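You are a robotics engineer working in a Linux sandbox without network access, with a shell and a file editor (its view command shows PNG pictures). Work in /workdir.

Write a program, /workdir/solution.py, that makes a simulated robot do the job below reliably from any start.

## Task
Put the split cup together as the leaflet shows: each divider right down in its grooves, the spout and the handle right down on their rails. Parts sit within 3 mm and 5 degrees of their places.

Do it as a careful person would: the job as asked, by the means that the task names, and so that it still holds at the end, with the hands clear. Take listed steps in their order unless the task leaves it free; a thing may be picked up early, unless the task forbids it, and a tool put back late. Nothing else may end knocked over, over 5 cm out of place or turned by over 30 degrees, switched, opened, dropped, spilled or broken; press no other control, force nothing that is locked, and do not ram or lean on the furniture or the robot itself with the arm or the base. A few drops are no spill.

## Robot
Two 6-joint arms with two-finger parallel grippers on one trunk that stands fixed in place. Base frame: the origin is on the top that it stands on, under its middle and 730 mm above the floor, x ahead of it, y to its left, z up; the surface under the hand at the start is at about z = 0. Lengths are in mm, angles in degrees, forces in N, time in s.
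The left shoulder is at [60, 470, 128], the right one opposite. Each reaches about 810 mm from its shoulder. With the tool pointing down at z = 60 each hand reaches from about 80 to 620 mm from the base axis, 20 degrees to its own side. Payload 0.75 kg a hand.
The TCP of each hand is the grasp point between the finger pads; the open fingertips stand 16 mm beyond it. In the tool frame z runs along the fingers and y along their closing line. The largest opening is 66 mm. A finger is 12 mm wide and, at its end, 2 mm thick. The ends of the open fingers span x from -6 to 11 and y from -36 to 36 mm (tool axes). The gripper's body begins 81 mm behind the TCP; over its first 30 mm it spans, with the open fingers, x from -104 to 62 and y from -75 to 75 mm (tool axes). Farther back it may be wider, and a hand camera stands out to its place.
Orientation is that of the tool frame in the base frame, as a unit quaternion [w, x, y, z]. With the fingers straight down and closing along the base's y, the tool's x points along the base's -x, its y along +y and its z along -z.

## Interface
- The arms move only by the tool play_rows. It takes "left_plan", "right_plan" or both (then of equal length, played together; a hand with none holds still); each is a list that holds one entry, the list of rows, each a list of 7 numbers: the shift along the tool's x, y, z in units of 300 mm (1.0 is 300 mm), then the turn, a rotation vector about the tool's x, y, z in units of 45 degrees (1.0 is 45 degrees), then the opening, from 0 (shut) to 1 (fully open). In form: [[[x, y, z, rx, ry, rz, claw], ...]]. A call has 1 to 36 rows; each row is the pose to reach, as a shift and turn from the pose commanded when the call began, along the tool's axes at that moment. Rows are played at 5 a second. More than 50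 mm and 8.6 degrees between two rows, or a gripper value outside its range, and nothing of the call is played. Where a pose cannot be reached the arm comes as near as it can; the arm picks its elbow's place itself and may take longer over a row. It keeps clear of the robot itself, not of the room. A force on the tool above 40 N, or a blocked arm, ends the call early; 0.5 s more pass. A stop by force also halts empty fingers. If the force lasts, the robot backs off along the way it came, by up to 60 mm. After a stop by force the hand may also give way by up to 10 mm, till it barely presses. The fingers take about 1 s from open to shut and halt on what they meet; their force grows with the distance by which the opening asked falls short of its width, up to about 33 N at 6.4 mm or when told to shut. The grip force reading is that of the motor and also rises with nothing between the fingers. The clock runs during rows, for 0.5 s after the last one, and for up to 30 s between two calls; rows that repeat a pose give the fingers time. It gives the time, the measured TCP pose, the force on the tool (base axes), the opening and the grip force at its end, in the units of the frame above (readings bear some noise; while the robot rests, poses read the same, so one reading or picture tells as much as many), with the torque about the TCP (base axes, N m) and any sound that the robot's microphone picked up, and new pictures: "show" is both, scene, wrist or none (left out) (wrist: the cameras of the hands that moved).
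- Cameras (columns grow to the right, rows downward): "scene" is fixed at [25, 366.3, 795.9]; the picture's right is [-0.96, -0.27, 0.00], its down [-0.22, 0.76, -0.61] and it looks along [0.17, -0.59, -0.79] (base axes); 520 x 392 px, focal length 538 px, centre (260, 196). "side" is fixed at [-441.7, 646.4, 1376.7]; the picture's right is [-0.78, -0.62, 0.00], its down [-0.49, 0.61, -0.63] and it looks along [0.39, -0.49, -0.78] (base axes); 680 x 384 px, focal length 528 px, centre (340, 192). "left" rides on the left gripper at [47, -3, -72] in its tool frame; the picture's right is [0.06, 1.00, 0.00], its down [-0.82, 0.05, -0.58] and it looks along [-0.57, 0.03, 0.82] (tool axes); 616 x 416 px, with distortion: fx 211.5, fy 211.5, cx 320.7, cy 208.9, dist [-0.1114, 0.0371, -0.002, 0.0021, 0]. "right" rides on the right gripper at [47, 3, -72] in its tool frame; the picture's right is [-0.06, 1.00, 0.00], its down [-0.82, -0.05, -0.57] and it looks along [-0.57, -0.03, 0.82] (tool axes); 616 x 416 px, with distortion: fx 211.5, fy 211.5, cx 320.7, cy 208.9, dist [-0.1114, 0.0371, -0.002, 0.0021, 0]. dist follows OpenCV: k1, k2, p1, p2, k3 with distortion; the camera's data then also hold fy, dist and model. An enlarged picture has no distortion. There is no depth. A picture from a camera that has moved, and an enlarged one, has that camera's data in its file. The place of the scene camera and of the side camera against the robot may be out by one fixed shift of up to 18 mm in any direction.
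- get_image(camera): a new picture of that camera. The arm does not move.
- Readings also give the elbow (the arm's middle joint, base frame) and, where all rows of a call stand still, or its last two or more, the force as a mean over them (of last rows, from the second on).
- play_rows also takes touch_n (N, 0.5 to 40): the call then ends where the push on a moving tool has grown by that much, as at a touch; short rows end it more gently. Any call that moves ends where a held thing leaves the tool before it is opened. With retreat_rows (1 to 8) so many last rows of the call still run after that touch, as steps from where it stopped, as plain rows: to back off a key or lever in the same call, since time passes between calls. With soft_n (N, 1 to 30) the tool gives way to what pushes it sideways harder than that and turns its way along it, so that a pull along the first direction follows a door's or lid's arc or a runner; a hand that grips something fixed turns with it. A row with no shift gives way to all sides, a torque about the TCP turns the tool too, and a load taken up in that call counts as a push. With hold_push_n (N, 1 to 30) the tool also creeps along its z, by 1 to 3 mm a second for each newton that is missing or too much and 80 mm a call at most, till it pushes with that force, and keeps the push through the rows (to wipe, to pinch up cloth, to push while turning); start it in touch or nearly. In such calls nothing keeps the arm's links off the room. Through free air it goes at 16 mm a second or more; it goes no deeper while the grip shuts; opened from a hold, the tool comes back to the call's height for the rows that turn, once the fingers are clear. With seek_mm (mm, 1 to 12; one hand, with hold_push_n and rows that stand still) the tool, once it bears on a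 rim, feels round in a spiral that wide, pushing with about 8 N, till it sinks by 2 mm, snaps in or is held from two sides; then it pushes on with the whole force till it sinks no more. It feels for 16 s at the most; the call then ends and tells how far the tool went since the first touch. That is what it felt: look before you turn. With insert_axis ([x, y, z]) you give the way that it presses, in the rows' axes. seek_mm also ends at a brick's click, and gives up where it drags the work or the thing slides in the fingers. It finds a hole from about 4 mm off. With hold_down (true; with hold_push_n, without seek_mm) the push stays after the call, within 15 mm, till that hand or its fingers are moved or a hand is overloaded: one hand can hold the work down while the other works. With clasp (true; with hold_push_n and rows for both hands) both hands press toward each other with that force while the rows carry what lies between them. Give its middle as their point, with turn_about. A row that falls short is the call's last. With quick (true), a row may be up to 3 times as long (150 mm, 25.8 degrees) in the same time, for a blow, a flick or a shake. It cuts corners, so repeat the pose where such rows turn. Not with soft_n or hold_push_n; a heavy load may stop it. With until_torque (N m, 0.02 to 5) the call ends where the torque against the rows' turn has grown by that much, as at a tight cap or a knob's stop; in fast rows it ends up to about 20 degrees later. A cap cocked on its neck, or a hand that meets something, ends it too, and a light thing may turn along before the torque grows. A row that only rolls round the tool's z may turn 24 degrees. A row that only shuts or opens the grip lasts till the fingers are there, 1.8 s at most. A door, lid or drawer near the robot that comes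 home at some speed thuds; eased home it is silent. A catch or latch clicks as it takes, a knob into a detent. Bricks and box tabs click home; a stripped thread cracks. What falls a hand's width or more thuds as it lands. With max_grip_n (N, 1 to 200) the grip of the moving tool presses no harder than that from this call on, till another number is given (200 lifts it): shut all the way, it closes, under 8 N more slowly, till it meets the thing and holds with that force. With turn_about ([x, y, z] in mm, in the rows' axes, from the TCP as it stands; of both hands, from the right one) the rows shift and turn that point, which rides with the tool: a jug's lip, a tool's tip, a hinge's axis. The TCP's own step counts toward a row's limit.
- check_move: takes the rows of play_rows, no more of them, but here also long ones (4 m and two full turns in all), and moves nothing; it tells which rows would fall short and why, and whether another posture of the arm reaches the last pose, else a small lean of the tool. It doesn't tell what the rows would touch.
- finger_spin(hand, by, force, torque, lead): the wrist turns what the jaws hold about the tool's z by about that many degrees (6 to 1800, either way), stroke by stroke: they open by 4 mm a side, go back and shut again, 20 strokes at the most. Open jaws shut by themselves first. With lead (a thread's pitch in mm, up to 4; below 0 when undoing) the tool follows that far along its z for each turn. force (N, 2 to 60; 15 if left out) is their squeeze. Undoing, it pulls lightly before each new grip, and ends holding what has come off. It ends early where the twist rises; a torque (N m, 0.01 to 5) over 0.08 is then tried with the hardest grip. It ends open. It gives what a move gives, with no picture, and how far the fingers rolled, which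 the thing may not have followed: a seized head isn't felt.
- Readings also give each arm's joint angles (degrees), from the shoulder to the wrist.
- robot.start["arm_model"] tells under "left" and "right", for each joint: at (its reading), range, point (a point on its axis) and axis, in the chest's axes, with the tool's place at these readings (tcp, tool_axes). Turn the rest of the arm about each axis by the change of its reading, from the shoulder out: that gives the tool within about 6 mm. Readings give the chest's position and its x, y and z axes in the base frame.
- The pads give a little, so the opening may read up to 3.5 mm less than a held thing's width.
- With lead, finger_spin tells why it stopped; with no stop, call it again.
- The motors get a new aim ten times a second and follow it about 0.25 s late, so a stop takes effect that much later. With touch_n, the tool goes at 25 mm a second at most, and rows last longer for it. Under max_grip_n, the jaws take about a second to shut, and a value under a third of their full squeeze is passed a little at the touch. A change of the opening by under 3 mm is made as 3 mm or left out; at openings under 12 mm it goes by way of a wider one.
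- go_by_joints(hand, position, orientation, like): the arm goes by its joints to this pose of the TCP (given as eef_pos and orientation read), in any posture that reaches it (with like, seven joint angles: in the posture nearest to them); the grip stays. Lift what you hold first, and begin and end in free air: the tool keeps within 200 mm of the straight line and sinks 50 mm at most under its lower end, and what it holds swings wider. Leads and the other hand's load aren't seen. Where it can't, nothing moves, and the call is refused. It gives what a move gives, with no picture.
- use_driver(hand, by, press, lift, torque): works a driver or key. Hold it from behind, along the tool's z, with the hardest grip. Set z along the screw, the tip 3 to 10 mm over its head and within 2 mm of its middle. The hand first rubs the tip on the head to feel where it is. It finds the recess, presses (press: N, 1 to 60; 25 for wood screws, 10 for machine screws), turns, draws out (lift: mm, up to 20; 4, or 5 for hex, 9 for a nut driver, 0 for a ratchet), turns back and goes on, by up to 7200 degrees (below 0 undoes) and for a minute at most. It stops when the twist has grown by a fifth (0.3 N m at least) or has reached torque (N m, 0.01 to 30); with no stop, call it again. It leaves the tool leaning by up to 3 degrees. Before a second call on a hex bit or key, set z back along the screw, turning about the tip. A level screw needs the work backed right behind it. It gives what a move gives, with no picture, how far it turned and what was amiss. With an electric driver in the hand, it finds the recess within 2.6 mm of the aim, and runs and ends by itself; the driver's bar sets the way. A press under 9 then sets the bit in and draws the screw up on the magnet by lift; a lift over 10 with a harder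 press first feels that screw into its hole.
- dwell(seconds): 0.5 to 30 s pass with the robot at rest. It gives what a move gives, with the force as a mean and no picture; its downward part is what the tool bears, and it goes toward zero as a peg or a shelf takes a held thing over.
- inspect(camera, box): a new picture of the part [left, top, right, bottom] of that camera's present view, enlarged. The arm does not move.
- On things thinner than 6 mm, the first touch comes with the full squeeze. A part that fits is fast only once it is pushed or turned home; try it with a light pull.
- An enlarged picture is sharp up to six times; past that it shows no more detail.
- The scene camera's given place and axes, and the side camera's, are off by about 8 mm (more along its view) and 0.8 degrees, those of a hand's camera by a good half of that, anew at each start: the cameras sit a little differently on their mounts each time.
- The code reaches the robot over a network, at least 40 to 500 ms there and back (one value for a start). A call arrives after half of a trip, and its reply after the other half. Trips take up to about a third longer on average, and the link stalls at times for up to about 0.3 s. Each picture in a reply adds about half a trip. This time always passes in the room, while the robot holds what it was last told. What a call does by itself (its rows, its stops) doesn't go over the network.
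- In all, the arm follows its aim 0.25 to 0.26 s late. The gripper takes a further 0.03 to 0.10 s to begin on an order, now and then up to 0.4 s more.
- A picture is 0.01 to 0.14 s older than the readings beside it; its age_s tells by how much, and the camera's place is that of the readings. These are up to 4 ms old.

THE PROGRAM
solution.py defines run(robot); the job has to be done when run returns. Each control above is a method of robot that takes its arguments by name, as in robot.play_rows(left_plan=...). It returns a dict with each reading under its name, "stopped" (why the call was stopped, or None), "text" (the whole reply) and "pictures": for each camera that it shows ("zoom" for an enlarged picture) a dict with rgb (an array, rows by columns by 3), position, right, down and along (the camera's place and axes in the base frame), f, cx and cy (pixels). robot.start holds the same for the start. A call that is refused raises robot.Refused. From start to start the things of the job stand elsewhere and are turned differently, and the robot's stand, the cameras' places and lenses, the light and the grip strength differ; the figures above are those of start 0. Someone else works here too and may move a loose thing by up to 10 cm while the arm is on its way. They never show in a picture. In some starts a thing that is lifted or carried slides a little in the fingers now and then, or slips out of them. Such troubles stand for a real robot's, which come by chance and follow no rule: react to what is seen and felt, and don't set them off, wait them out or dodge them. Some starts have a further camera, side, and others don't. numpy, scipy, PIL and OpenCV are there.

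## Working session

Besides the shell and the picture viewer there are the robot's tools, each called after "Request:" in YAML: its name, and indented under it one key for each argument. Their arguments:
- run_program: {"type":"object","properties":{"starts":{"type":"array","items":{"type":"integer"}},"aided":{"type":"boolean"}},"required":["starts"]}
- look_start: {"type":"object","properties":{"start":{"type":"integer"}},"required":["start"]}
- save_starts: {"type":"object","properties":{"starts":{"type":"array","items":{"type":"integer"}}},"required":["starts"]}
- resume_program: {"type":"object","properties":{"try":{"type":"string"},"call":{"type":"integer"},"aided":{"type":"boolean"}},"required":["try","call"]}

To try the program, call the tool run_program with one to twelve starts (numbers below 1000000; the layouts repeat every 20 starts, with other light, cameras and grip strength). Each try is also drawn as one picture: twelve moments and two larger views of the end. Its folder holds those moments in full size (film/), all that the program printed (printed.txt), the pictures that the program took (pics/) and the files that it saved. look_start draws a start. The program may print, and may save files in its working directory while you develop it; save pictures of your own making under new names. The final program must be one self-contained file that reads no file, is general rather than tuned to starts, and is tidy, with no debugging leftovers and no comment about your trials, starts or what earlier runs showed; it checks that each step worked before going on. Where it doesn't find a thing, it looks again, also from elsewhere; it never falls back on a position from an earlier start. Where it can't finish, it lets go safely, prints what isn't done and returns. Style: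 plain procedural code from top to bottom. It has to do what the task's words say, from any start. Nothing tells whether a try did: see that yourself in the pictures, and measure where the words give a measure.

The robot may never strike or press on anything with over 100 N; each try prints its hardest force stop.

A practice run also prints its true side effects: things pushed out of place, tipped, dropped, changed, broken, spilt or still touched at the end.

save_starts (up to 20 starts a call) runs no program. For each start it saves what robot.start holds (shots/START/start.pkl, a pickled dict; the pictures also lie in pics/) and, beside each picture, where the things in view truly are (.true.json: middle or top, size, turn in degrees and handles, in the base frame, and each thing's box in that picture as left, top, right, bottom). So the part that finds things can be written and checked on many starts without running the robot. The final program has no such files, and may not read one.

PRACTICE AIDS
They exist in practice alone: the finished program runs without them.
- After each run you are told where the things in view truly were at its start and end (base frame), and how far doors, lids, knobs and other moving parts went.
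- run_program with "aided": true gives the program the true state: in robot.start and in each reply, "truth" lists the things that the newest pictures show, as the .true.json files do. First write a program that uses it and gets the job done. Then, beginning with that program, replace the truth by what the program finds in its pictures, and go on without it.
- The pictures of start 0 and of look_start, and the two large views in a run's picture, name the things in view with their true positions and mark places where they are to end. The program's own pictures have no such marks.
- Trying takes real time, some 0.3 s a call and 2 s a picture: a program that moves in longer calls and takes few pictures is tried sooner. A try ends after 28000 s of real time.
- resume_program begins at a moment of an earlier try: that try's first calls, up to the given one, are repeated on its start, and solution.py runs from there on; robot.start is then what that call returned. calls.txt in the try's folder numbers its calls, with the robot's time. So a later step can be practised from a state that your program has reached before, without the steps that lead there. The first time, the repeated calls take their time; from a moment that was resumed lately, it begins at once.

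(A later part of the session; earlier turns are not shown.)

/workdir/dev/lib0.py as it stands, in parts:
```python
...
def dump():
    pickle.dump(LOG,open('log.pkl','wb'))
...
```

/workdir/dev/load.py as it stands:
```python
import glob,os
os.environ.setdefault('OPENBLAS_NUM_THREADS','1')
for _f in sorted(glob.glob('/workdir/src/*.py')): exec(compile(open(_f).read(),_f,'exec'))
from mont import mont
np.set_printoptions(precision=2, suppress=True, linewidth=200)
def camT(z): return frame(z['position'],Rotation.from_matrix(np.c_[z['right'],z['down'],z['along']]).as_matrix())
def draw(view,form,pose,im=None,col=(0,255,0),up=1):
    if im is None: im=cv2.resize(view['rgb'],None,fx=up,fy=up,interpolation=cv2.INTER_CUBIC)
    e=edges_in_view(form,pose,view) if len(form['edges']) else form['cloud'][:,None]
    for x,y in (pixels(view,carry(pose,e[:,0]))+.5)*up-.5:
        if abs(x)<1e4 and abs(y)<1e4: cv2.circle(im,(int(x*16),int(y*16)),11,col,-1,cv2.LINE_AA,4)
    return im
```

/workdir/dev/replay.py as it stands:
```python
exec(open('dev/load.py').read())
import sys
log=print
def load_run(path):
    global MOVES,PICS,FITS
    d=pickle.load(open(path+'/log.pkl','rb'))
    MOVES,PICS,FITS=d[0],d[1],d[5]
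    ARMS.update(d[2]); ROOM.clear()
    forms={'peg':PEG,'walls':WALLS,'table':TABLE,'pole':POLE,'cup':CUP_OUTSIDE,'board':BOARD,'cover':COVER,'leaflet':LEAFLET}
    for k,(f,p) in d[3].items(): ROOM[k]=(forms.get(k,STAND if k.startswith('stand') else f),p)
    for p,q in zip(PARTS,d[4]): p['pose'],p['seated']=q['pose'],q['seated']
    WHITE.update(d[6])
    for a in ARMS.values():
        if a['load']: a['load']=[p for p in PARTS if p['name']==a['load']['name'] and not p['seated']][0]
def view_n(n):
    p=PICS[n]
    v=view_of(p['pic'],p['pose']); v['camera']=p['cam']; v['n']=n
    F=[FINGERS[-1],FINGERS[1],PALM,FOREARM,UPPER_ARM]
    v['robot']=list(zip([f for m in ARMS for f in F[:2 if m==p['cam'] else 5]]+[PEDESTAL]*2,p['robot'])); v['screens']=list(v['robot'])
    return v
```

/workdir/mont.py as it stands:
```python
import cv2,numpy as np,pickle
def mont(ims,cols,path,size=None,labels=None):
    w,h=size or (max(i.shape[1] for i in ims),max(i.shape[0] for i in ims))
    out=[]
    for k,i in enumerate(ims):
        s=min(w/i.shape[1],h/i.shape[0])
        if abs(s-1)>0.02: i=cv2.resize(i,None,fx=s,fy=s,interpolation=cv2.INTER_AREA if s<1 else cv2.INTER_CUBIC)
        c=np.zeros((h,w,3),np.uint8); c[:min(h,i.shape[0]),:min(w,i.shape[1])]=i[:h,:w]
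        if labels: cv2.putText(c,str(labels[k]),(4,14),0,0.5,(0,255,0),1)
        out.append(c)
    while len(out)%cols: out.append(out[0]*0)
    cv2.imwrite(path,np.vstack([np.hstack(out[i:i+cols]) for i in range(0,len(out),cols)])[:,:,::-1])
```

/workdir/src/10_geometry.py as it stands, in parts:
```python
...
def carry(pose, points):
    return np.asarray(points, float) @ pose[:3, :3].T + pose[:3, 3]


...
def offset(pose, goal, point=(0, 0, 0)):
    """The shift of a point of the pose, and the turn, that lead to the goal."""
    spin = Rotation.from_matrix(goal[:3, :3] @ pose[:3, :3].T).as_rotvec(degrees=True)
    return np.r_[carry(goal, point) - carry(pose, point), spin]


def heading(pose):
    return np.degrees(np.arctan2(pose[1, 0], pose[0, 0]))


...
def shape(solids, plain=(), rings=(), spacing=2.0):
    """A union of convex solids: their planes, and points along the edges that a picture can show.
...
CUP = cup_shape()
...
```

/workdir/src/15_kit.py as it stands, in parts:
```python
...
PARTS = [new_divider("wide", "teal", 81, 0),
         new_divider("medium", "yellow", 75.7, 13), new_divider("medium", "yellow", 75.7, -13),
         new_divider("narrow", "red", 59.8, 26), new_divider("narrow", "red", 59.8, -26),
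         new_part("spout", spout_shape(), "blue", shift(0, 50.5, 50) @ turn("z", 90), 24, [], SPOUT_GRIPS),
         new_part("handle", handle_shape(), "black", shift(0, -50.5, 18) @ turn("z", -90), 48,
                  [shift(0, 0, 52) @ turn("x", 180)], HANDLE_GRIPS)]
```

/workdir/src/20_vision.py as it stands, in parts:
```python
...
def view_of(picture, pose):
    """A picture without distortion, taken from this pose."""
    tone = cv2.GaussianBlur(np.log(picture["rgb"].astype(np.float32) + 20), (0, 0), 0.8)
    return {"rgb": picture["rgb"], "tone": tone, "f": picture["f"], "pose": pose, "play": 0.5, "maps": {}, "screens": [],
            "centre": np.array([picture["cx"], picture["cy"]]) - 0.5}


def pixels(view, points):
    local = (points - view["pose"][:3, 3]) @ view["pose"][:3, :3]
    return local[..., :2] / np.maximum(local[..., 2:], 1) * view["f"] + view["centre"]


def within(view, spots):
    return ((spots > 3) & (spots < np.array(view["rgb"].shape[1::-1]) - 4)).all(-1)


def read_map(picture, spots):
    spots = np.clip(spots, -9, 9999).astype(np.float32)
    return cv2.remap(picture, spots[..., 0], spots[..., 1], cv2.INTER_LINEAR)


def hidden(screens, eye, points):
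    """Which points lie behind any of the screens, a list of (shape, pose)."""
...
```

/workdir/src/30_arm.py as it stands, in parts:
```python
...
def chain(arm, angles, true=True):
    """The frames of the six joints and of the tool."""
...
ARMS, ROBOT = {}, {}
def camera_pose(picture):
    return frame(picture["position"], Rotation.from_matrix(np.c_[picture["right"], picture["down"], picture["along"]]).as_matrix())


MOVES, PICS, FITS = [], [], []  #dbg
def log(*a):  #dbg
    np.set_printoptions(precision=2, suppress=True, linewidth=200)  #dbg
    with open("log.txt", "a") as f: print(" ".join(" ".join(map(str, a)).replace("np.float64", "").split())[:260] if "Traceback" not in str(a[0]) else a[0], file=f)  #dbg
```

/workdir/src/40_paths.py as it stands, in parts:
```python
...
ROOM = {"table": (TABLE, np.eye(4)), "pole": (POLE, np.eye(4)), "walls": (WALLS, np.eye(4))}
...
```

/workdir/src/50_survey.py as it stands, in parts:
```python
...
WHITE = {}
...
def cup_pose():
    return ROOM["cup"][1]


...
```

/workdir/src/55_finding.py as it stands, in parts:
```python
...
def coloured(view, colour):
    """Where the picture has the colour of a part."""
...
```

```bash
cd /workdir && sed -e 's/  */ /g; s/np.float64//g' runs/016_start39/log.txt | awk '/^PLAN med/{f=1} /^PLAN nar/{f=0} f' | grep -v "settled\|down" | cut -c1-150 | head -60
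```

```text
PLAN medium divider ('left', 121, 'w', (3.0), 'bite', 13, 'slant', 20, 'open', (21.0), 'arm') t 337.6 cpu 60
fit medium divider [47, 48] 0.96 filled 2808 0.78
before grasp [-1.8 0.07 -0.23 0. 1.4 -0.22]
grasp miss [ 0.33 -0.55 0.02 -0.13 0.07 0.31] width 1.9 of 3.0 [0.2 0. 4.9]
NEXT left {'cost': 86, 'short': 10, 'opening': 9} t 376.0
cup right 49 0.91 [0.32 1.9 1.08 0.24 0.06 0.07]
fit medium divider [49] 0.81 filled 1831 0.96
in hand 0.81 [-0.16 -0.93 -0.01 -1.41 -0.12 -0.43]
not measured, or can't seat True
NEXT left {'cost': 229, 'opening': 21, 'letting go': 21} t 393.1
fit medium divider [50, 51] 0.99 filled 3576 0.98
in hand 0.99 [ 0.75 -0.12 -5.74 1.51 1.49 0.02]
hand over (15.333333333333332, (21.0)) 3.0 21.0
fit medium divider [52, 53] 0.9 filled 3615 0.21
not where it was 0.0
NEXT left {'cost': 76, 'short': 5, 'opening': 9} t 441.0
cup right 54 0.91 [ 1.85 -0.15 0.15 0.13 -0.05 -0.36]
cup right 55 0.9 [ 0.05 1.22 1.78 -0.07 -0.04 0.07]
fit medium divider [54, 55] 0.88 filled 3553 0.6
in hand 0.88 [-0.38 4.33 -2.94 3.25 -0.1 0.17]
cup right 56 0.89 [-0.07 1.17 1.75 -0.03 0.01 0.09]
fit medium divider [56] 0.97 filled 1779 0.38
in hand 0.97 [ 0.02 -0.57 -3.17 0.2 0.16 -0.09]
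NEXT left {'cost': 55, 'short': 1, 'opening': 9} t 499.4
cup right 57 0.92 [ 1.77 0.07 0.24 0.1 -0.07 -0.19]
cup right 58 0.92 [0.15 1.45 1.17 0.02 0.05 0.05]
fit medium divider [57, 58] 0.9 filled 3618 0.76
in hand 0.9 [ 0.32 0.01 0.08 -0.02 -0.35 -0.1 ]
cup right 59 0.92 [ 0.17 1.5 1.2 -0.01 0.06 0.03]
fit medium divider [59] 0.95 filled 1819 0.43
in hand 0.95 [ 0.13 -0.39 0.3 -0.2 0.13 0.04]
entered 70.3 [ -0.04 -0.19 -70.29 -0.68 -0.3 0.01] [ 1. -0.8 3.2]
cup right 60 0.93 [ 1.38 0.02 1.18 -0.1 0.04 0.02]
cup right 61 0.97 [ 1.8 -1.59 -0.46 -0.16 -0.05 -0.13]
fit medium divider [60, 61] 0.97 filled 1009 0.57
fit medium divider [60, 61] 0.98 filled 1009 0.56
fit medium divider [60, 61] 0.49 filled 2162 0.36
sits medium divider 0.98 [ 0.04 0.01 -0.03 -0.06 0.01 -0.02]
PLAN medium divider ('right', 94, 'w', (3.0), 'bite', 10, 'slant', 0, 'open', (21.0), 'arm') t 577.4 cpu 91
fit medium divider [62, 63] 0.98 filled 3016 0.7
before grasp [-0.57 -0.29 0.31 -0.08 0.89 -0.04]
grasp miss [ 0.03 0.05 0.74 0.15 -0.3 0. ] width 1.9 of 3.0 [2.5 0.9 5.3]
NEXT right {'cost': 54, 'short': 5, 'opening': 9} t 611.3
cup left 64 0.87 [-1.75 -0.96 -0.22 0.1 0.17 -0.12]
cup left 65 0.87 [-1.37 -0.97 -0.08 0.1 0.06 -0.14]
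fit medium divider [64, 65] 0.93 filled 3506 0.96
in hand 0.93 [-1.25 0.87 0.16 0.46 0.23 -0.21]
cup left 66 0.86 [-1.74 -0.85 -0.21 0.14 0.16 -0.21]
fit medium divider [66] 0.91 filled 1740 0.67
in hand 0.91 [ 0.02 -0.07 -0.13 -0.16 0.11 0.05]
entered 67.8 [ 1.53 2.05 -67.8 1.67 -0.84 -0.32] [-0.9 -4.2 -0.4]
cup left 67 0.93 [-1.49 -0.42 -0.01 0.1 0.12 0.01]
cup left 68 0.93 [ 0.65 -0.7 1.84 0.06 0.1 0.17]
fit medium divider [67, 68] 0.98 filled 1356 0.96
fit medium divider [67, 68] 0.98 filled 1356 0.96
fit medium divider [67, 68] 0.58 filled 1745 0.8
sits medium divider 0.98 [ 0.05 0.1 0.08 -0.06 0.13 -0.02]
```

```bash
cd /workdir && grep STOPPED runs/016_start37/log.txt; cat > dev/t1.py <<'E'
exec(open('dev/replay.py').read())
load_run('runs/016_start37')
for m in MOVES:
    if 735<m[1]<775:
        a=ARMS[m[0]]; fr=chain(a,m[3]+a['errors'][:6]); print(m[0],m[1],m[3],m[2],'tool',fr[6][:3,3],'elbow',fr[2][:3,3],m[6])
print({n:a['errors'] for n,a in ARMS.items()}, ARMS['right']['shoulder'])
E
python dev/t1.py; ls runs/016_start37 runs/016_start37/film
```

```text
STOPPED stopped in row 19 (right hand): the arm was blocked (upper arm on something outside); the commanded pose is now the measured one ['chest axes: [[1.0, 0.0001, 0.0], [-0.0001, 1.0, -0.0002], [0.0, 0.0002, 1.0]]', 'stopped in row 19 (right hand): the arm 
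left 735.4 [-39.74   3.71  87.52  -1.73  91.07  50.3 ] [-39.7    2.41  86.38  -1.53  91.53  50.64] tool [301.66 258.97 228.03] elbow [ 73.77 455.36 434.03] [-1.1  0.5 -3.7]
left 739.0 [-64.51  32.73  48.44  -1.81 101.37  25.9 ] [-65.01  32.09  47.82  -1.49 100.94  25.58] tool [249.41  47.7  231.82] elbow [126.85 317.66 385.32] [-4.5 10.1 -5.5]
right 744.2 [ 47.99 -12.33  95.26 -29.99  84.06 -30.4 ] [ 93.7  -11.5  101.5  -71.95  58.05 -94.6 ] tool [ 322.84 -336.38  297.53] elbow [  20.28 -518.07  428.89] [ 4.3 -1.6 -0.7]
right 752.5 [102.05  25.59  97.54 -85.68  69.82 -58.8 ] [103.92  24.09 101.2  -87.93  69.3  -57.57] tool [156.18  -6.04 194.62] elbow [  36.22 -340.29  405.95] [ 2.5 -5.4  1.3]
right 759.0 [ 92.32   7.6  113.64 -96.29  43.    -6.1 ] [ 93.16   5.45 116.61 -98.81  42.08  -4.92] tool [181.49 -34.89 215.11] elbow [  62.28 -429.06  433.27] [-0.8  7.  -0.5]
left 761.2 [-64.61  32.76  48.32  -2.1  101.24  25.9 ] [-65.14  32.31  48.24  -1.87 100.64  25.4 ] tool [248.16  46.22 232.13] elbow [126.68 317.41 385.22] [ 1.3 -2.9  3. ]
left 764.0 [-64.62  32.18  54.75  -2.11  95.56  25.9 ] [-65.14  30.62  54.62  -1.73  94.78  25.44] tool [248.05  46.14 203.43] elbow [125.55 319.79 386.92] [  6.  -11.1   3.8]
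left 765.2 [-64.62  32.16  55.03  -2.11  95.35  25.9 ] [-65.1   31.66  54.6   -1.8   94.87  25.49] tool [247.95  46.34 202.11] elbow [125.52 319.87 386.97] [0.4 0.7 0.5]
left 766.5 [-64.63  32.16  55.04  -2.11  95.36  25.9 ] [-65.1   31.61  54.6   -1.8   94.76  25.49] tool [247.86  46.34 202.01] elbow [125.5  319.84 386.95] [-1.3  2.7 -1.6]
left 767.9 [-64.63  32.17  55.03  -2.11  95.35  25.9 ] [-65.1   31.61  54.6   -1.8   94.76  25.49] tool [247.85  46.25 202.01] elbow [125.5  319.81 386.94] [-1.   2.3 -1.1]
left 769.2 [-64.63  32.18  55.04  -2.11  95.35  25.9 ] [-65.1   31.62  54.6   -1.8   94.76  25.49] tool [247.85  46.25 201.91] elbow [125.52 319.77 386.91] [-1.5  2.8 -0.7]
left 770.5 [-64.62  32.17  55.07  -2.11  94.97  25.9 ] [-65.14  31.67  55.06  -1.72  94.31  25.43] tool [248.45  45.21 201.87] elbow [125.53 319.83 386.94] [0.  0.6 1.4]
left 771.9 [-64.62  32.19  55.07  -2.11  95.07  25.9 ] [-65.1   31.64  54.95  -1.8   94.43  25.49] tool [248.35  45.52 201.66] elbow [125.58 319.75 386.88] [-0.1  0.6  1.1]
left 773.3 [-64.63  32.2   55.09  -2.11  95.07  25.9 ] [-65.1   31.64  54.94  -1.8   94.46  25.49] tool [248.26  45.52 201.46] elbow [125.58 319.67 386.84] [-0.4  1.1  0.5]
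left 774.6 [-64.62  32.23  55.07  -2.11  95.09  25.9 ] [-65.1   31.65  54.95  -1.8   94.46  25.49] tool [248.26  45.5  201.33] elbow [125.64 319.55 386.75] [ 2.2 -2.1  2.1]
{'left': array([-0.91,  0.31, -0.34,  1.57, -2.52, -1.12, -2.71, -0.56,  0.86,  0.51, -1.89,  2.02, -0.16, -0.23, -0.21]), 'right': array([ 0.07, -0.  ,  0.42, -1.44,  0.21,  1.55,  3.76,  0.65,  2.08,  1.17, -3.27,  7.93, -0.13, -0.46, -0.3 ])} [  60.2 -470.1  128. ]
runs/016_start37:
calls.txt
film
film.png
log.pkl
log.txt
pics
printed.txt
solution.py

runs/016_start37/film:
00_0s.png
01_53s.png
02_93s.png
03_159s.png
04_257s.png
05_367s.png
06_575s.png
07_752s.png
08_930s.png
09_1150s.png
10_1343s.png
11_1592s.png
```

View /workdir/runs/016_start37/film.png

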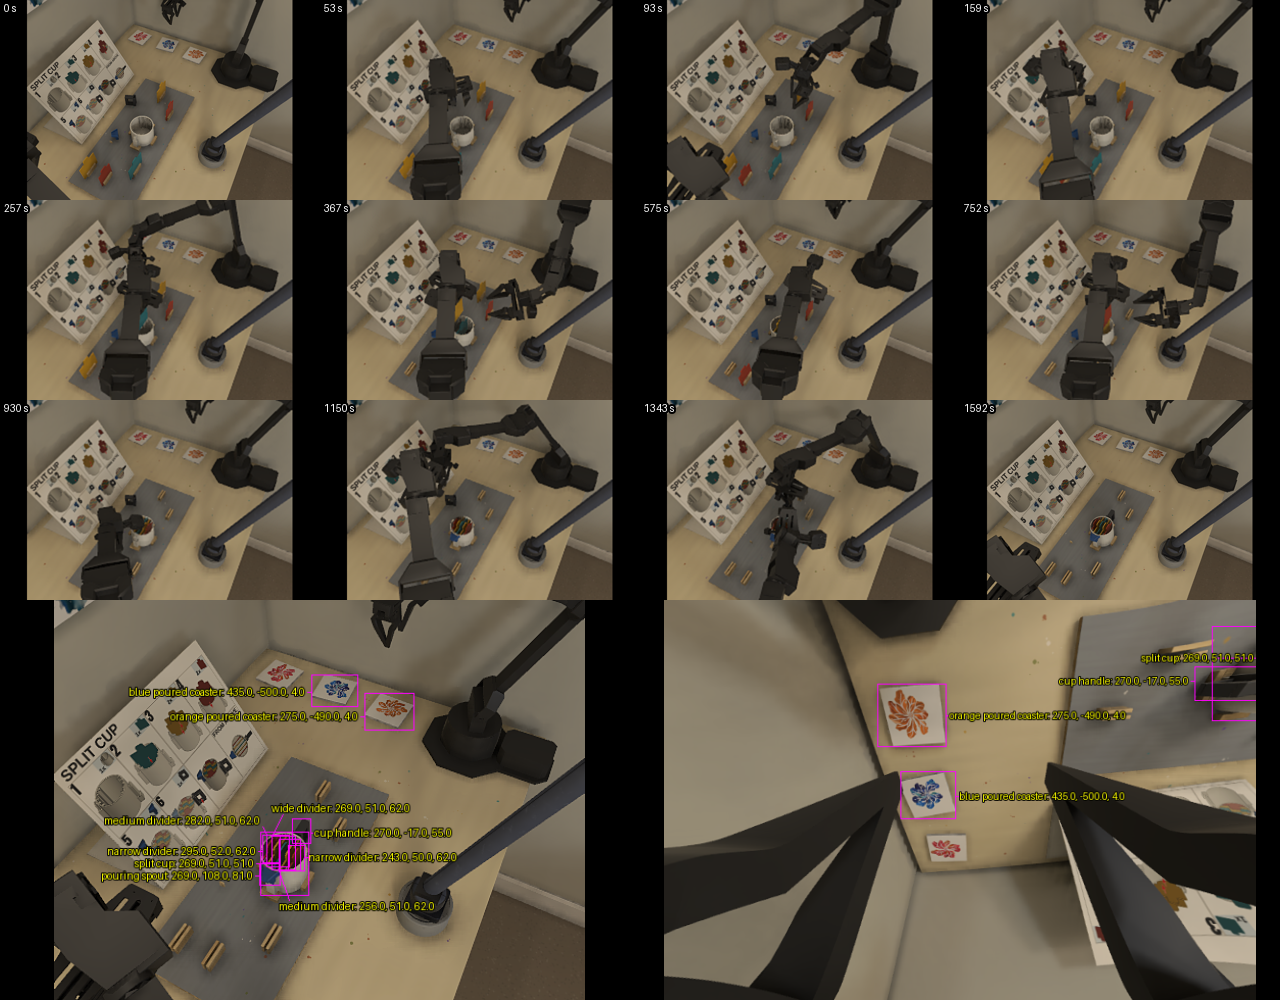

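```bash
cd /workdir && cat > dev/wall.py <<'E'
exec(open('dev/load.py').read())
import json
ims=[]
for s in (17,9):
    st=pickle.load(open('shots/%d/start.pkl'%s,'rb'))
    tr=json.load(open(glob.glob('shots/%d/pics/*scene.true.json'%s)[0]))
    cy={17:50,9:-100}[s]
    print(s,list(st['pictures']))
    for cam in ('scene','side'):
        if cam not in st['pictures']: continue
        p=st['pictures'][cam]; v=view_of(p,camera_pose(p)); im=cv2.resize(p['rgb'],None,fx=1.5,fy=1.5)
        for d,col in ((600,(0,255,0)),(650,(255,0,0)),(700,(0,0,255))):
            for sg in (-1,1):
                for x,y in pixels(v,np.array([[x,cy+sg*d,0] for x in range(-100,800,15)],float))*1.5:
                    if abs(x)<5000 and abs(y)<5000: cv2.circle(im,(int(x),int(y)),1,col,-1)
        ims.append(im)
W=max(i.shape[1] for i in ims)
ims=[np.pad(i,((0,600-i.shape[0]),(0,W-i.shape[1]),(0,0))) for i in ims]
while len(ims)<4: ims.append(ims[0]*0)
cv2.imwrite('v/a.png',np.vstack([np.hstack(ims[:2]),np.hstack(ims[2:4])])[...,::-1])
E
python dev/wall.py
```

```text
17 ['scene', 'right', 'left', 'side']
9 ['scene', 'right', 'left', 'side']
```

View /workdir/v/a.png

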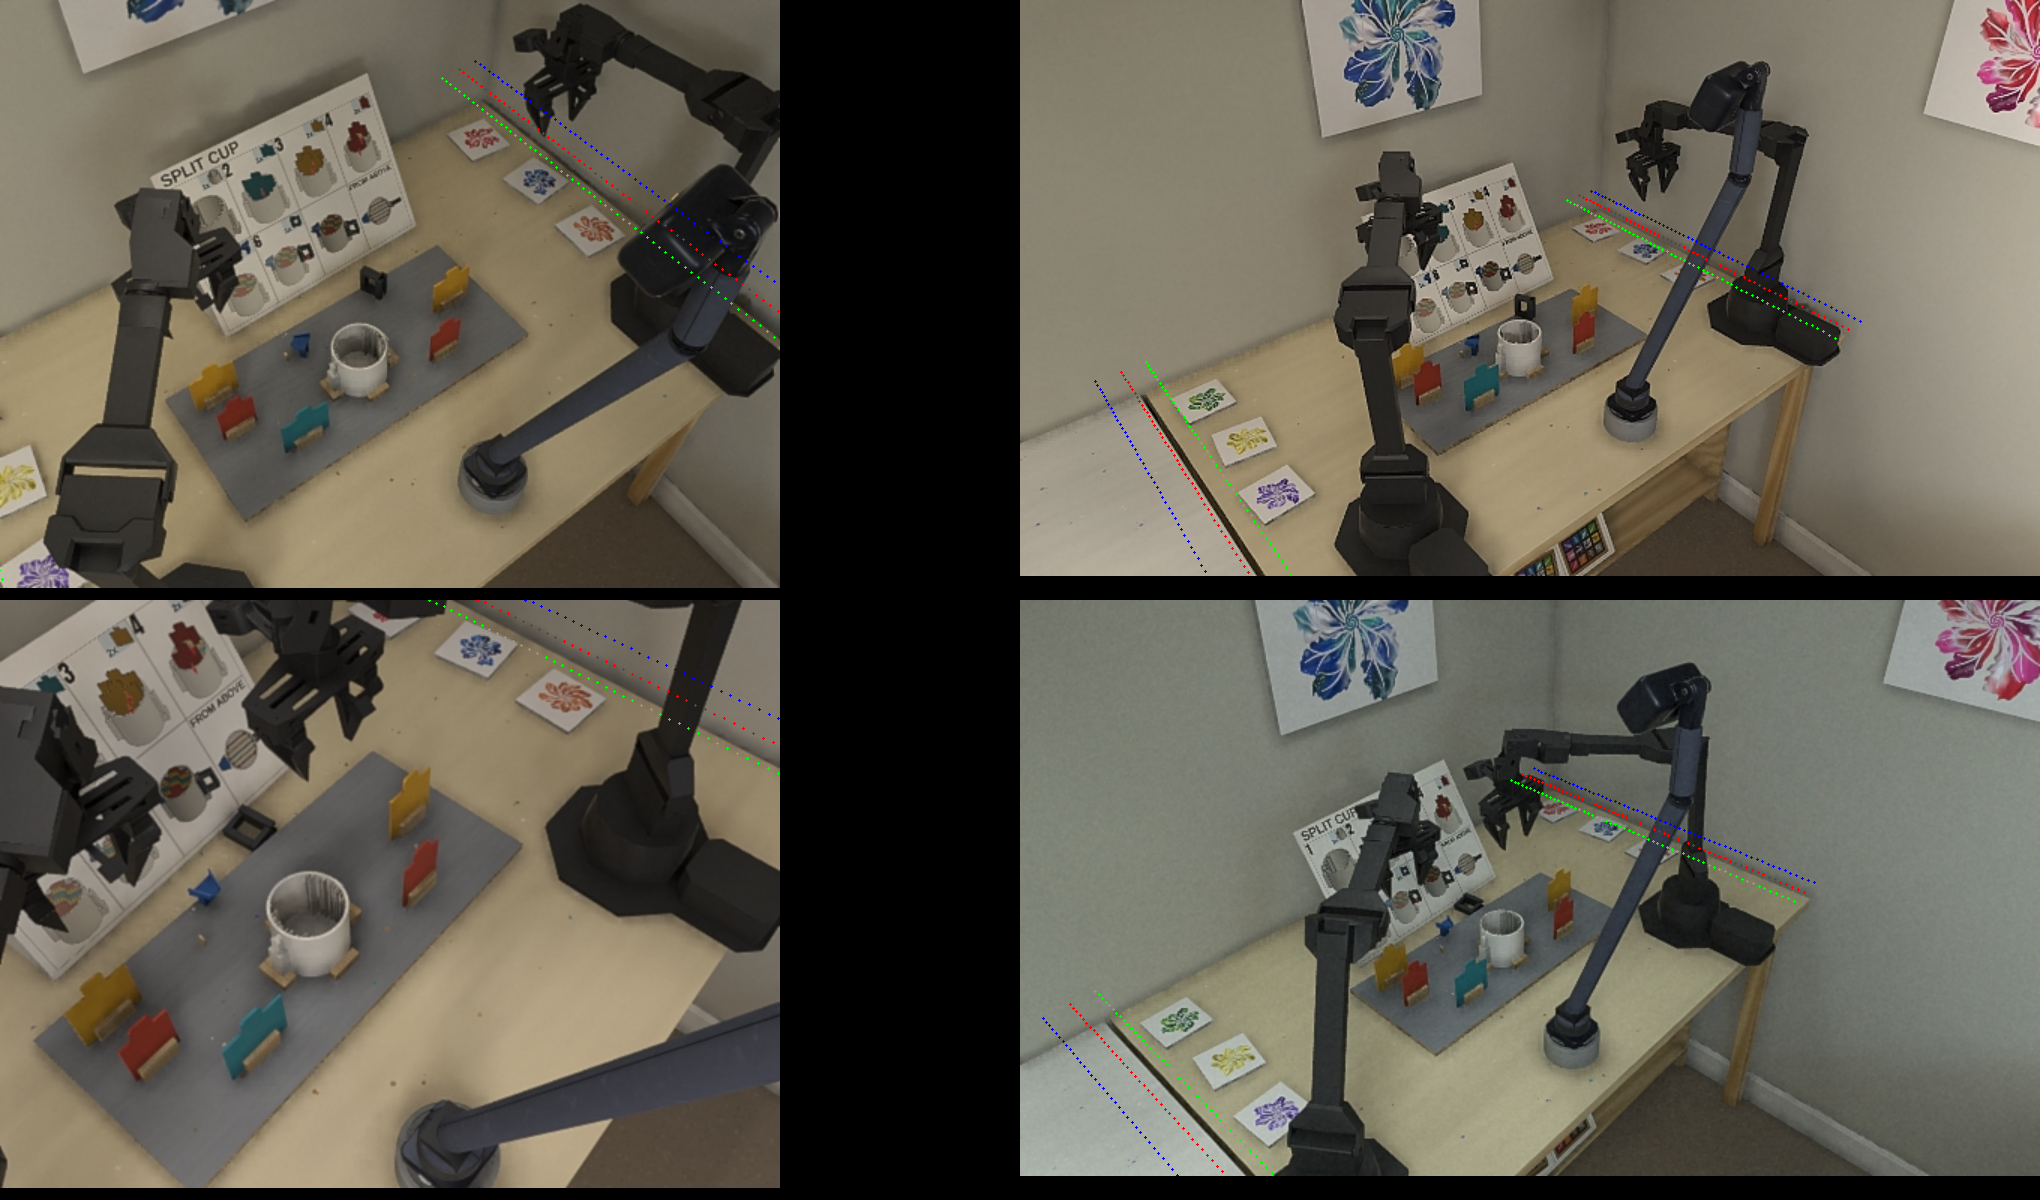

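```bash
cd /workdir && sed -e 's/  */ /g; s/np.float64//g' runs/016_start37/log.txt | awk '/^PLAN handle/{f=1} f' | grep -v "^spot\|blobs" | cut -c1-130 | head -75; cat > dev/t1.py <<'E'
exec(open('dev/replay.py').read())
load_run('runs/016_start37')
for m in MOVES:
    if 1108<m[1]<1135:
        a=ARMS[m[0]]; fr=chain(a,m[3]+a['errors'][:6]); print(m[0],m[1],m[3],m[8]-m[3],'tool',fr[6][:3,3],m[6],m[7])
print(ROOM['leaflet'][1][:3,3],heading(ROOM['leaflet'][1]))
E
python dev/t1.py
```

```text
PLAN handle ('right', 60, 'w', (15.8), 'bite', 11, 'slant', 0, 'open', (33.8), 'arm') t 1090.6 cpu 100
fit handle [87, 88] 0.86 filled 1622 0.92
before grasp [-0.18 0.37 0.57 -0.03 0.35 -0.21]
not settled [-5.1 -1.03 -5.44 -1.71 -0.73 2.35]
not settled [-4.87 -0.72 -7.32 -1.87 -0.84 2.34]
not settled [-3.57 -0.63 -5.05 -1.48 -0.74 2.19]
grasp miss [-3.44 -0.59 -4.85 -1.48 -0.75 2.18] width 33.9 of 15.8 [-0.6 -1. 1.4]
sight left 89 0.73 [ 0.53 -0.21 0. -0.05 -0.03 -0.19]
sight right 90 0.67 [-0.23 -1.26 -0.53 0.21 0.03 -0.23]
found handle [93, 94] 0.82 [400.6 -69.67 37.32] 23.0 [-0. 0. -1.] 11.7
PLAN handle ('right', 60, 'w', (15.8), 'bite', 11, 'slant', 0, 'open', (33.8), 'arm') t 1155.0 cpu 105
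fit handle [95, 96] 0.82 filled 1622 0.93
before grasp [-1.06 -0.42 0.5 -0.17 0.38 -0.22]
not settled [-3.37 0.42 -4.71 -1.53 -0.85 1.97]
not settled [-4.34 0.49 -3.83 -1.48 -1.04 2.2 ]
not settled [-2.98 1.29 -3.68 -1.2 -0.99 2.25]
grasp miss [-2.89 1.3 -3.58 -1.18 -1.01 2.25] width 14.7 of 15.8 [-7.5 -9.6 0.3]
NEXT right {'cost': 25, 'short': 1, 'opening': 34} t 1218.4
cup left 97 0.86 [-1.27 -1.14 1.07 0.11 0.1 0.37]
cup left 98 0.87 [-0.78 0.29 -0.05 0.04 0.13 0.24]
fit handle [97, 98] 0.94 filled 1498 0.8
in hand 0.94 [-0.11 -2.76 -5.37 -2.33 0.11 -0.58]
not settled [-6.38 -2.73 -9.88 -1.43 -0.93 2.12]
not settled [-8.31 -4.18 -9.71 -1.49 -0.8 2.21]
not settled [ -8.58 -4.6 -10.12 -1.56 -0.63 1.96]
cup left 99 0.85 [-0.62 0.46 -0.03 0.02 -0.06 0.22]
fit handle [99] 0.95 filled 811 0.8
in hand 0.95 [ 0.4 0.22 0.01 1.18 -0.1 0.43]
not settled [ -7.09 -4.45 -11.51 -1.57 -0.46 1.75]
entered 55.9 [ -7.76 -0.2 -55.86 -0.17 -1.16 2.01] [ -4.7 -14.2 13.6]
down 59.5 [ -7.23 -5.83 -59.53 -1.62 -0.68 2.28] [ 5.8 12.8 2. ] 14.7
down 63.2 [ -8.6 -6.67 -63.19 -2.07 -0.81 2.45] [ 6. 11.2 1.1] 14.7
NEXT right {'cost': 25, 'short': 1, 'opening': 34} t 1298.7
cup left 100 0.86 [-0.16 -0.36 0.9 0.04 0.18 0.46]
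cup left 101 0.85 [-0.18 -0.46 0.67 -0.23 0. 0.55]
fit handle [100, 101] 0.84 filled 1483 0.71
in hand 0.84 [-1.57 7.96 6.33 8.96 0.35 -0.28]
not settled [ -8.13 -3.42 -13.87 -1.53 -0.6 2.15]
not settled [ -7.06 -4.42 -12.56 -1.59 -0.88 2.19]
not settled [ -6.7 -2.74 -14.59 -1.34 -0.88 2.1 ]
cup left 102 0.85 [-0.27 0.07 0.55 -0.06 -0.09 0.62]
fit handle [102] 0.9 filled 755 0.68
in hand 0.9 [ 0.67 -0.69 -0.57 1.18 0.02 0.33]
not settled [ -6.98 -5.83 -17.65 -2.09 -0.5 1.64]
entered 57.3 [ -7.75 -0.87 -57.27 0.14 -1.28 1.94] [-2.1 -6.9 19.6]
down 61.6 [ -7.86 -5.16 -61.63 -1.48 -0.77 2.04] [ 7. 14.6 3.2] 15.0
down 64.9 [ -7.64 -4.81 -64.92 -1.6 -0.57 2.18] [ 6.7 12.9 1.3] 15.0
NEXT right {'cost': 29, 'short': 1, 'opening': 34} t 1374.3
cup left 103 0.87 [-0.72 -0.59 0.66 -0.09 0.07 0.38]
cup left 104 0.92 [-0.45 0.71 0.13 -0.17 0.01 0.66]
fit handle [103, 104] 0.87 filled 1512 0.39
in hand 0.87 [0.14 6.81 5. 9.24 0.04 0.19]
not measured, or can't seat True
NEXT right {'cost': 93, 'opening': 34, 'letting go': 34} t 1392.2
fit handle [105, 106] 0.83 filled 1599 0.4
in hand 0.83 [ 0.28 -0.2 1.63 -0.54 -0.28 -1.06]
hand over (15.333333333333332, (33.8)) 15.8 33.8
fit handle [107, 108] 0.88 filled 1600 0.38
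before grasp [-0.53 -1.72 0.57 0.41 -0.66 -0.3 ]
settled 0 [ 0.59 -0.42 1.83 -0.28 -0.25 -0.02]
not settled [ 0.84 -0.85 1.18 -0.07 -0.2 0.26]
settled 3 [ 0.28 0.8 0.65 -0.05 -0.32 0.17]
grasp miss [ 0.28 0.8 0.65 -0.05 -0.32 0.17] width 14.7 of 15.8 [-0.3 5.6 1. ]
NEXT left {'cost': 25, 'short': 1, 'opening': 34} t 1479.8
cup right 109 0.85 [-0.06 1.68 1.37 -0.05 -0.04 0.62]
cup right 110 0.85 [-0.5 2.27 0.65 -0.01 0.13 0.94]
fit handle [109, 110] 0.9 filled 1334 0.76
in hand 0.9 [-0.27 -0.4 -0.78 -0. 0.16 -1.61]
not settled [-1.24 -1.9 1.74 -0.3 -0.33 -0.08]
not settled [ 0.08 -1.9 1.03 -0.29 -0.31 -0.25]
not settled [ 2.02 -1.21 1.11 -0.42 -0.34 0.14]
cup right 111 0.84 [-0.73 2.7 0.25 -0.04 0.09 1.06]
fit handle [111] 0.88 filled 645 0.79
in hand 0.88 [ 0.15 0.07 -0.05 -0.67 0.23 -0.02]
settled 5 [ 0.39 0.35 1.04 0.15 -0.36 0.1 ]
right 1110.5 [48.31 48.78 43.42  3.   86.53 26.  ] [-0.01  0.14 -0.3   0.2   0.23  0.2 ] tool [413.21 -68.25 118.29] [7.6 9.7 0.5] 33.9
right 1112.5 [48.51 48.81 46.72  3.1  82.82 26.3 ] [ 1.05 -0.05  1.52 -1.66 -0.45 -1.12] tool [411.6  -66.64 100.79] [3.5 3.6 3.1] 33.9
right 1113.8 [48.52 48.8  47.05  3.11 82.75 26.3 ] [ 1.02  0.01  1.05 -1.63 -0.23 -1.12] tool [410.82 -67.42  99.19] [4.6 4.4 2.9] 33.9
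right 1115.2 [48.53 48.79 47.11  3.11 82.72 26.3 ] [ 1.01  0.01  1.03 -1.63 -0.24 -1.11] tool [410.7  -67.46  98.99] [5.2 3.9 2.4] 33.9
right 1116.6 [48.53 48.8  47.11  3.11 82.6  26.3 ] [ 1.02 -0.01  1.05 -1.63 -0.14 -1.11] tool [410.99 -67.17  98.89] [3.9 4.2 2.5] 33.9
right 1118.0 [48.53 48.82 47.12  3.11 82.61 26.3 ] [ 1.01 -0.01  1.02 -1.64 -0.13 -1.11] tool [410.89 -67.17  98.7 ] [2.6 3.6 2.2] 33.9
right 1119.3 [48.55 48.82 47.12  3.12 82.61 26.2 ] [ 0.99 -0.01  0.99 -1.64 -0.11 -1.01] tool [410.7  -67.07  98.6 ] [1.2 0.3 0.7] 33.9
right 1122.0 [48.41 49.09 49.38  3.3  79.99 26.1 ] [ 1.16  0.31  1.01 -1.86 -0.41 -0.92] tool [410.96 -67.93  84.48] [-5.2 -5.1 -0.2] 33.9
right 1123.4 [48.42 49.11 49.38  3.31 79.93 26.1 ] [ 1.12  0.31  0.93 -1.82 -0.26 -0.93] tool [411.   -67.7   84.25] [-2.5 -2.4  1. ] 33.9
right 1124.8 [48.42 49.13 49.39  3.31 79.92 26.1 ] [ 1.12  0.29  0.93 -1.82 -0.25 -0.93] tool [410.99 -67.71  84.06] [-2.7 -3.2  2.2] 33.9
right 1126.0 [48.44 49.15 49.41  3.32 79.93 26.1 ] [ 1.09  0.27  0.91 -1.83 -0.26 -0.93] tool [410.7  -67.61  83.77] [-3.4 -3.8  0.5] 33.9
right 1127.3 [48.45 49.18 49.4   3.32 79.91 26.1 ] [ 1.09  0.25  0.91 -1.84 -0.24 -0.93] tool [410.69 -67.53  83.58] [-3.3 -4.9  1.2] 33.9
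right 1128.7 [48.46 49.19 49.4   3.32 79.91 26.1 ] [ 1.08  0.24  0.91 -1.84 -0.24 -0.93] tool [410.59 -67.43  83.48] [-4.4 -4.8  0.1] 33.9
right 1131.4 [48.51 49.35 50.03  3.1  78.95 26.3 ] [ 1.05  0.36  1.16 -1.66 -0.48 -1.12] tool [411.18 -67.3   78.68] [2.6 1.4 1.9] 33.9
right 1132.9 [48.65 49.48 50.11  3.02 79.12 26.3 ] [ 0.89  0.25  1.   -1.54 -0.55 -1.12] tool [409.68 -67.44  77.02] [-2.4 -3.1  2. ] 33.9
right 1134.2 [48.68 49.5  50.22  2.99 78.81 26.3 ] [ 0.87  0.25  0.87 -1.52 -0.23 -1.11] tool [409.95 -66.92  76.33] [1.7 2.4 2.7] 33.9
[477.13 -20.94  -0.  ] 1.0336654937124883
```

```bash
cd /workdir && cat > dev/t3.py <<'E'
exec(open('dev/load.py').read())
import sys
for path in sorted(glob.glob('runs/01[56]*'))+['runs/013_start32']:
    d=pickle.load(open(path+'/log.pkl','rb')); M=d[0]
    out=[]
    for name in ('left','right'):
        ms=[m for m in M if m[0]==name]; E=[]
        for a,b in zip(ms,ms[1:]):
            moved=abs(b[3]-a[3])
            if moved.max()>15 and (moved>1.5).all() and abs(b[8]-b[3]).max()<4: E.append(b[8]-b[3])
        E=np.array(E); out.append('%s n%2d mean %s max %s'%(name[0],len(E),np.round(E.mean(0),1),np.round(abs(E).max(0),1)))
    print(path[5:],' '.join(out).replace('0.','.').replace('  ',' '))
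E
python dev/t3.py
```

```text
015_start1 l n21 mean [-.1 . -.  .  . -. ] max [.4 .5 .6 .4 .5 .4] r n30 mean [ . . -. -. . .] max [.3 .5 .4 .4 .5 .5]
015_start11 l n24 mean [ . . . -. -. -.] max [.6 .4 .4 .6 .6 .6] r n37 mean [ . . . -. -. .] max [.4 .5 .6 .5 .5 1. ]
015_start12 l n35 mean [-.  .1 .  . -. -. ] max [.4 .6 .4 .7 .3 .5] r n21 mean [-.  . -.  .  . -.1] max [.7 .8 1. .7 .3 1.7]
015_start13 l n21 mean [ .  .1 .  . -. -.1] max [.3 .5 .5 .4 .4 .6] r n29 mean [ .  . -.1 .  .1 -.1] max [.4 .7 1.1 .5 .6 2.9]
015_start2 l n26 mean [ .  .  .1 -. -.1 .1] max [.5 .5 .6 .4 .4 .6] r n17 mean [ . -.  .1 -.1 -.1 -.1] max [.5 .8 .5 .7 .8 .8]
015_start6 l n31 mean [ .  .1 -.  . -.1 -. ] max [.6 .7 1.1 .6 .8 .9] r n18 mean [-. -.  . -.1 . -. ] max [.3 .5 .4 .5 .3 .5]
015_start7 l n25 mean [ . -.  .1 -.1 -.1 .1] max [.4 .8 1.3 .4 .7 .6] r n24 mean [-.1 .  .1 . -. -.1] max [.7 .5 .8 .6 .5 .7]
015_start9 l n28 mean [-.  .1 .  . -.1 . ] max [.5 .6 .7 .6 .6 .5] r n21 mean [ . -.1 .1 -. -.1 -. ] max [1. .7 .5 .4 .3 .8]
016_start20 l n37 mean [ . . . . -. .] max [.4 .4 .5 .7 .5 1. ] r n20 mean [ .  .  . -. -.  .1] max [.2 .5 .6 .3 .3 .5]
016_start23 l n31 mean [ . -.  .1 -. -.  . ] max [.4 .4 .7 .5 .4 .7] r n26 mean [ .  . -.1 -.  .  . ] max [.3 .5 .5 .5 .4 .6]
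016_start24 l n34 mean [-.  .  .  . -.1 -. ] max [.6 .5 .7 .5 .5 .6] r n20 mean [-.1 .1 -.1 .  .1 -.1] max [.5 .9 .8 .4 .5 .5]
016_start28 l n35 mean [ .  . -.  . -.1 . ] max [.6 .5 1. .8 .5 .8] r n26 mean [-.1 -.  . -. -.  . ] max [.4 .5 .7 .5 .3 1.6]
016_start30 l n35 mean [ .  . -. -. -.  .1] max [.4 .8 1. .7 .7 .7] r n30 mean [ .  . -.1 -.  .1 .1] max [.3 1.3 2. .5 .9 .7]
016_start35 l n28 mean [-.  .1 . -. -. -. ] max [.4 .7 1. .8 .6 .7] r n15 mean [ .  .1 -. -. -. -. ] max [.4 .5 .5 .5 .5 .5]
016_start36 l n19 mean [ .  .  .1 -.1 -.  . ] max [.5 .3 .3 .8 .4 1.1] r n23 mean [. . . . . .] max [.5 .5 .3 .6 .4 .7]
016_start37 l n25 mean [-.2 .  .1 .3 -.2 -.3] max [.9 .6 .8 3.1 1. 2.5] r n34 mean [ .5 .1 .5 -.8 -.2 -.3] max [1.6 1.6 3.9 2.3 1.6 2.7]
016_start38 l n29 mean [ .  . -.1 -. -.  . ] max [.3 1. 1.8 .5 .9 .5] r n19 mean [ . -. . -. . -.] max [.3 .6 .6 .3 .4 .5]
016_start39 l n31 mean [ .  .1 -. -.1 .  .1] max [.5 .7 1. .7 .6 .7] r n20 mean [ .  .1 -.1 -.  . -. ] max [.8 .8 .7 .5 .5 .7]
013_start32 l n27 mean [ .1 -.  . -.  .  .1] max [.8 .5 .3 .7 .4 1. ] r n21 mean [-.1 . -.1 .  .1 -. ] max [.4 .6 .5 .4 .3 .6]
```

```bash
cd /workdir && cat > dev/t3.py <<'E'
exec(open('dev/load.py').read())
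import sys
for path,t0,t1 in (('runs/016_start37',600,1000),('runs/013_start32',0,2000)):
    d=pickle.load(open(path+'/log.pkl','rb')); M=d[0]; A=d[2]
    for name in ('left','right'):
        ms=[m for m in M if m[0]==name]; out=[]
        for a,b in zip(ms,ms[1:]):
            moved=abs(b[3]-a[3])
            if moved.max()>15 and (moved>1.5).all() and abs(b[8]-b[3]).max()<4 and t0<b[1]<t1:
                o=offset(chain(A[name],b[3],False)[6],chain(A[name],b[8],False)[6]); out.append('%d:%.0f/%.1f'%(b[1],norm(o[:3]),norm(o[3:])))
        print(path,name,' '.join(out))
E
python dev/t3.py; grep -n "STOPPED" runs/01[34]*/log.txt | cut -c1-250 | head -5; python - <<'E'
import pickle
print(open('runs/016_start37/calls.txt').read().split('\n')[270:330].__repr__()[:0])
E
grep -n "744\.\|739\." runs/016_start37/calls.txt
```

```text
runs/016_start37 left 607:2/0.4 669:2/0.3
runs/016_start37 right 616:2/0.3 628:2/0.2 692:1/0.6 752:16/3.1 759:18/3.3 835:13/3.2 843:19/2.9 853:9/3.2 887:10/3.3 898:7/3.0 970:18/3.3
runs/013_start32 left 19:2/0.5 25:2/0.4 29:1/0.1 49:2/0.4 104:1/0.2 144:1/0.3 148:1/0.2 157:0/0.1 162:2/0.2 220:1/0.1 226:1/0.4 267:1/0.3 276:0/0.3 285:1/0.2 329:2/0.4 336:1/0.4 372:2/0.3 378:2/0.3 384:1/0.2 452:1/0.4 462:1/0.1 465:3/0.3 471:2/0.4 489:3/0.2 501:2/0.4 516:1/0.2 534:1/0.3
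runs/013_start32 right 58:3/0.3 65:2/0.3 71:1/0.5 75:1/0.1 94:1/0.3 107:1/0.2 141:1/0.0 165:1/0.6 169:1/0.3 179:4/0.4 208:3/0.4 262:1/0.3 416:4/0.7 431:3/0.5 448:3/0.4 475:2/0.3 478:2/0.4 486:2/0.5 505:2/0.2 510:1/0.1 520:1/0.3
runs/013_start32/log.txt:133:STOPPED stopped in row 9 (left hand): the held thing left the tool; the commanded pose is now the measured one ['stopped in row 9 (left hand): the held thing left the tool; the commanded pose is now the measured one']
runs/014_start29/log.txt:270:STOPPED stopped in row 11 (right hand): the held thing left the tool; the commanded pose is now the measured one ['stopped in row 11 (right hand): the held thing left the tool; the commanded pose is now the measured one']

299:299 739.0 s play_rows
300:300 744.2 s play_rows
```

```bash
cd /workdir && cat > dev/t2.py <<'E'
exec(open('dev/replay.py').read())
rows=[]
for path in sorted(glob.glob('runs/01[56]*')):
    load_run(path); res={}
    for name,ns,poses,share in FITS:
        if name=='cup' or share<0.85: continue
        part=[p for p in PARTS if p['name']==name][0]
        n=ns[0]; v=view_n(n); pose=v['pose']@poses[0]
        pts=carry(pose,part['form']['inside']); sp=pixels(v,pts)
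        mid=carry(pose,part['form']['middle'])
        if norm(mid[:2]-cup_pose()[:2,3])<75 and mid[2]<90: continue
        ok=within(v,sp)&~hidden(v['screens']+[(CUP,cup_pose())],v['pose'][:3,3],pts)
        if ok.sum()<20: continue
        tone=np.log((cv2.GaussianBlur(v['rgb'].astype(np.float32),(0,0),1)+6)/WHITE[v['camera']])
        t=read_map(tone.astype(np.float32),sp[ok][None])[0]
        rows.append((part['colour'],path[5:],n,np.median(t[:,0]-t[:,1]),np.median(t[:,2]-t[:,1]),np.median(t.max(1)),read_map(coloured(v,part['colour']),sp[ok][None]).mean()))
pickle.dump(rows,open('dev/colrows.pkl','wb'))
for c in ('teal','yellow','red','blue','black'):
    r=[x for x in rows if x[0]==c]; a=np.array([x[3:] for x in r])
    print(c,len(r),'red',np.percentile(a[:,0],[0,5,50,95,100]),'blue',np.percentile(a[:,1],[0,5,50,95,100]),'max',np.percentile(a[:,2],[0,50,100]))
    for x in sorted(r,key=lambda x:x[-1])[:4]: print('   ',x[1],x[2],np.round(x[3:],2))
E
python dev/t2.py
```

```text
teal 48 red [-0.87 -0.82 -0.47 -0.29 -0.28] blue [0.02 0.02 0.07 0.12 0.14] max [-1.23 -0.79 -0.48]
    016_start39 40 [-0.34  0.07 -0.96  0.85]
    016_start28 38 [-0.33  0.06 -0.82  0.85]
    016_start30 50 [-0.34  0.05 -0.81  0.85]
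    016_start36 36 [-0.38  0.05 -1.04  0.86]
yellow 95 red [0.17 0.21 0.22 0.28 0.33] blue [-1.14 -1.07 -0.64 -0.48 -0.26] max [-0.76 -0.47 -0.13]
    016_start39 52 [ 0.17 -0.26 -0.65  0.25]
    016_start39 56 [ 0.21 -0.47 -0.65  0.38]
    015_start12 43 [ 0.21 -0.47 -0.42  0.41]
    016_start39 59 [ 0.19 -0.43 -0.61  0.43]
red 95 red [0.43 0.46 0.65 0.88 0.91] blue [-0.3  -0.27 -0.17 -0.12 -0.1 ] max [-1.05 -0.64 -0.29]
    015_start12 60 [ 0.43 -0.14 -0.53  0.54]
    015_start1 63 [ 0.43 -0.12 -0.57  0.57]
    016_start20 72 [ 0.65 -0.21 -0.52  0.64]
    016_start28 70 [ 0.66 -0.19 -0.45  0.66]
blue 69 red [-0.55 -0.48 -0.36 -0.26 -0.24] blue [0.35 0.36 0.44 0.51 0.55] max [-1.42 -0.81 -0.03]
    016_start36 75 [-0.24  0.35 -1.39  0.82]
    015_start1 71 [-0.25  0.35 -1.36  0.82]
    015_start13 71 [-0.3   0.4  -1.2   0.83]
    015_start7 74 [-0.3   0.38 -1.17  0.87]
black 56 red [-0.03 -0.02 -0.    0.03  0.09] blue [-0.02 -0.    0.02  0.05  0.06] max [-1.94 -1.49 -1.16]
    016_start28 82 [-0.    0.02 -1.4   0.12]
    015_start9 74 [-0.02  0.05 -1.21  0.31]
    016_start37 107 [-0.02  0.04 -1.19  0.4 ]
    016_start28 84 [ 0.    0.02 -1.41  0.48]
```

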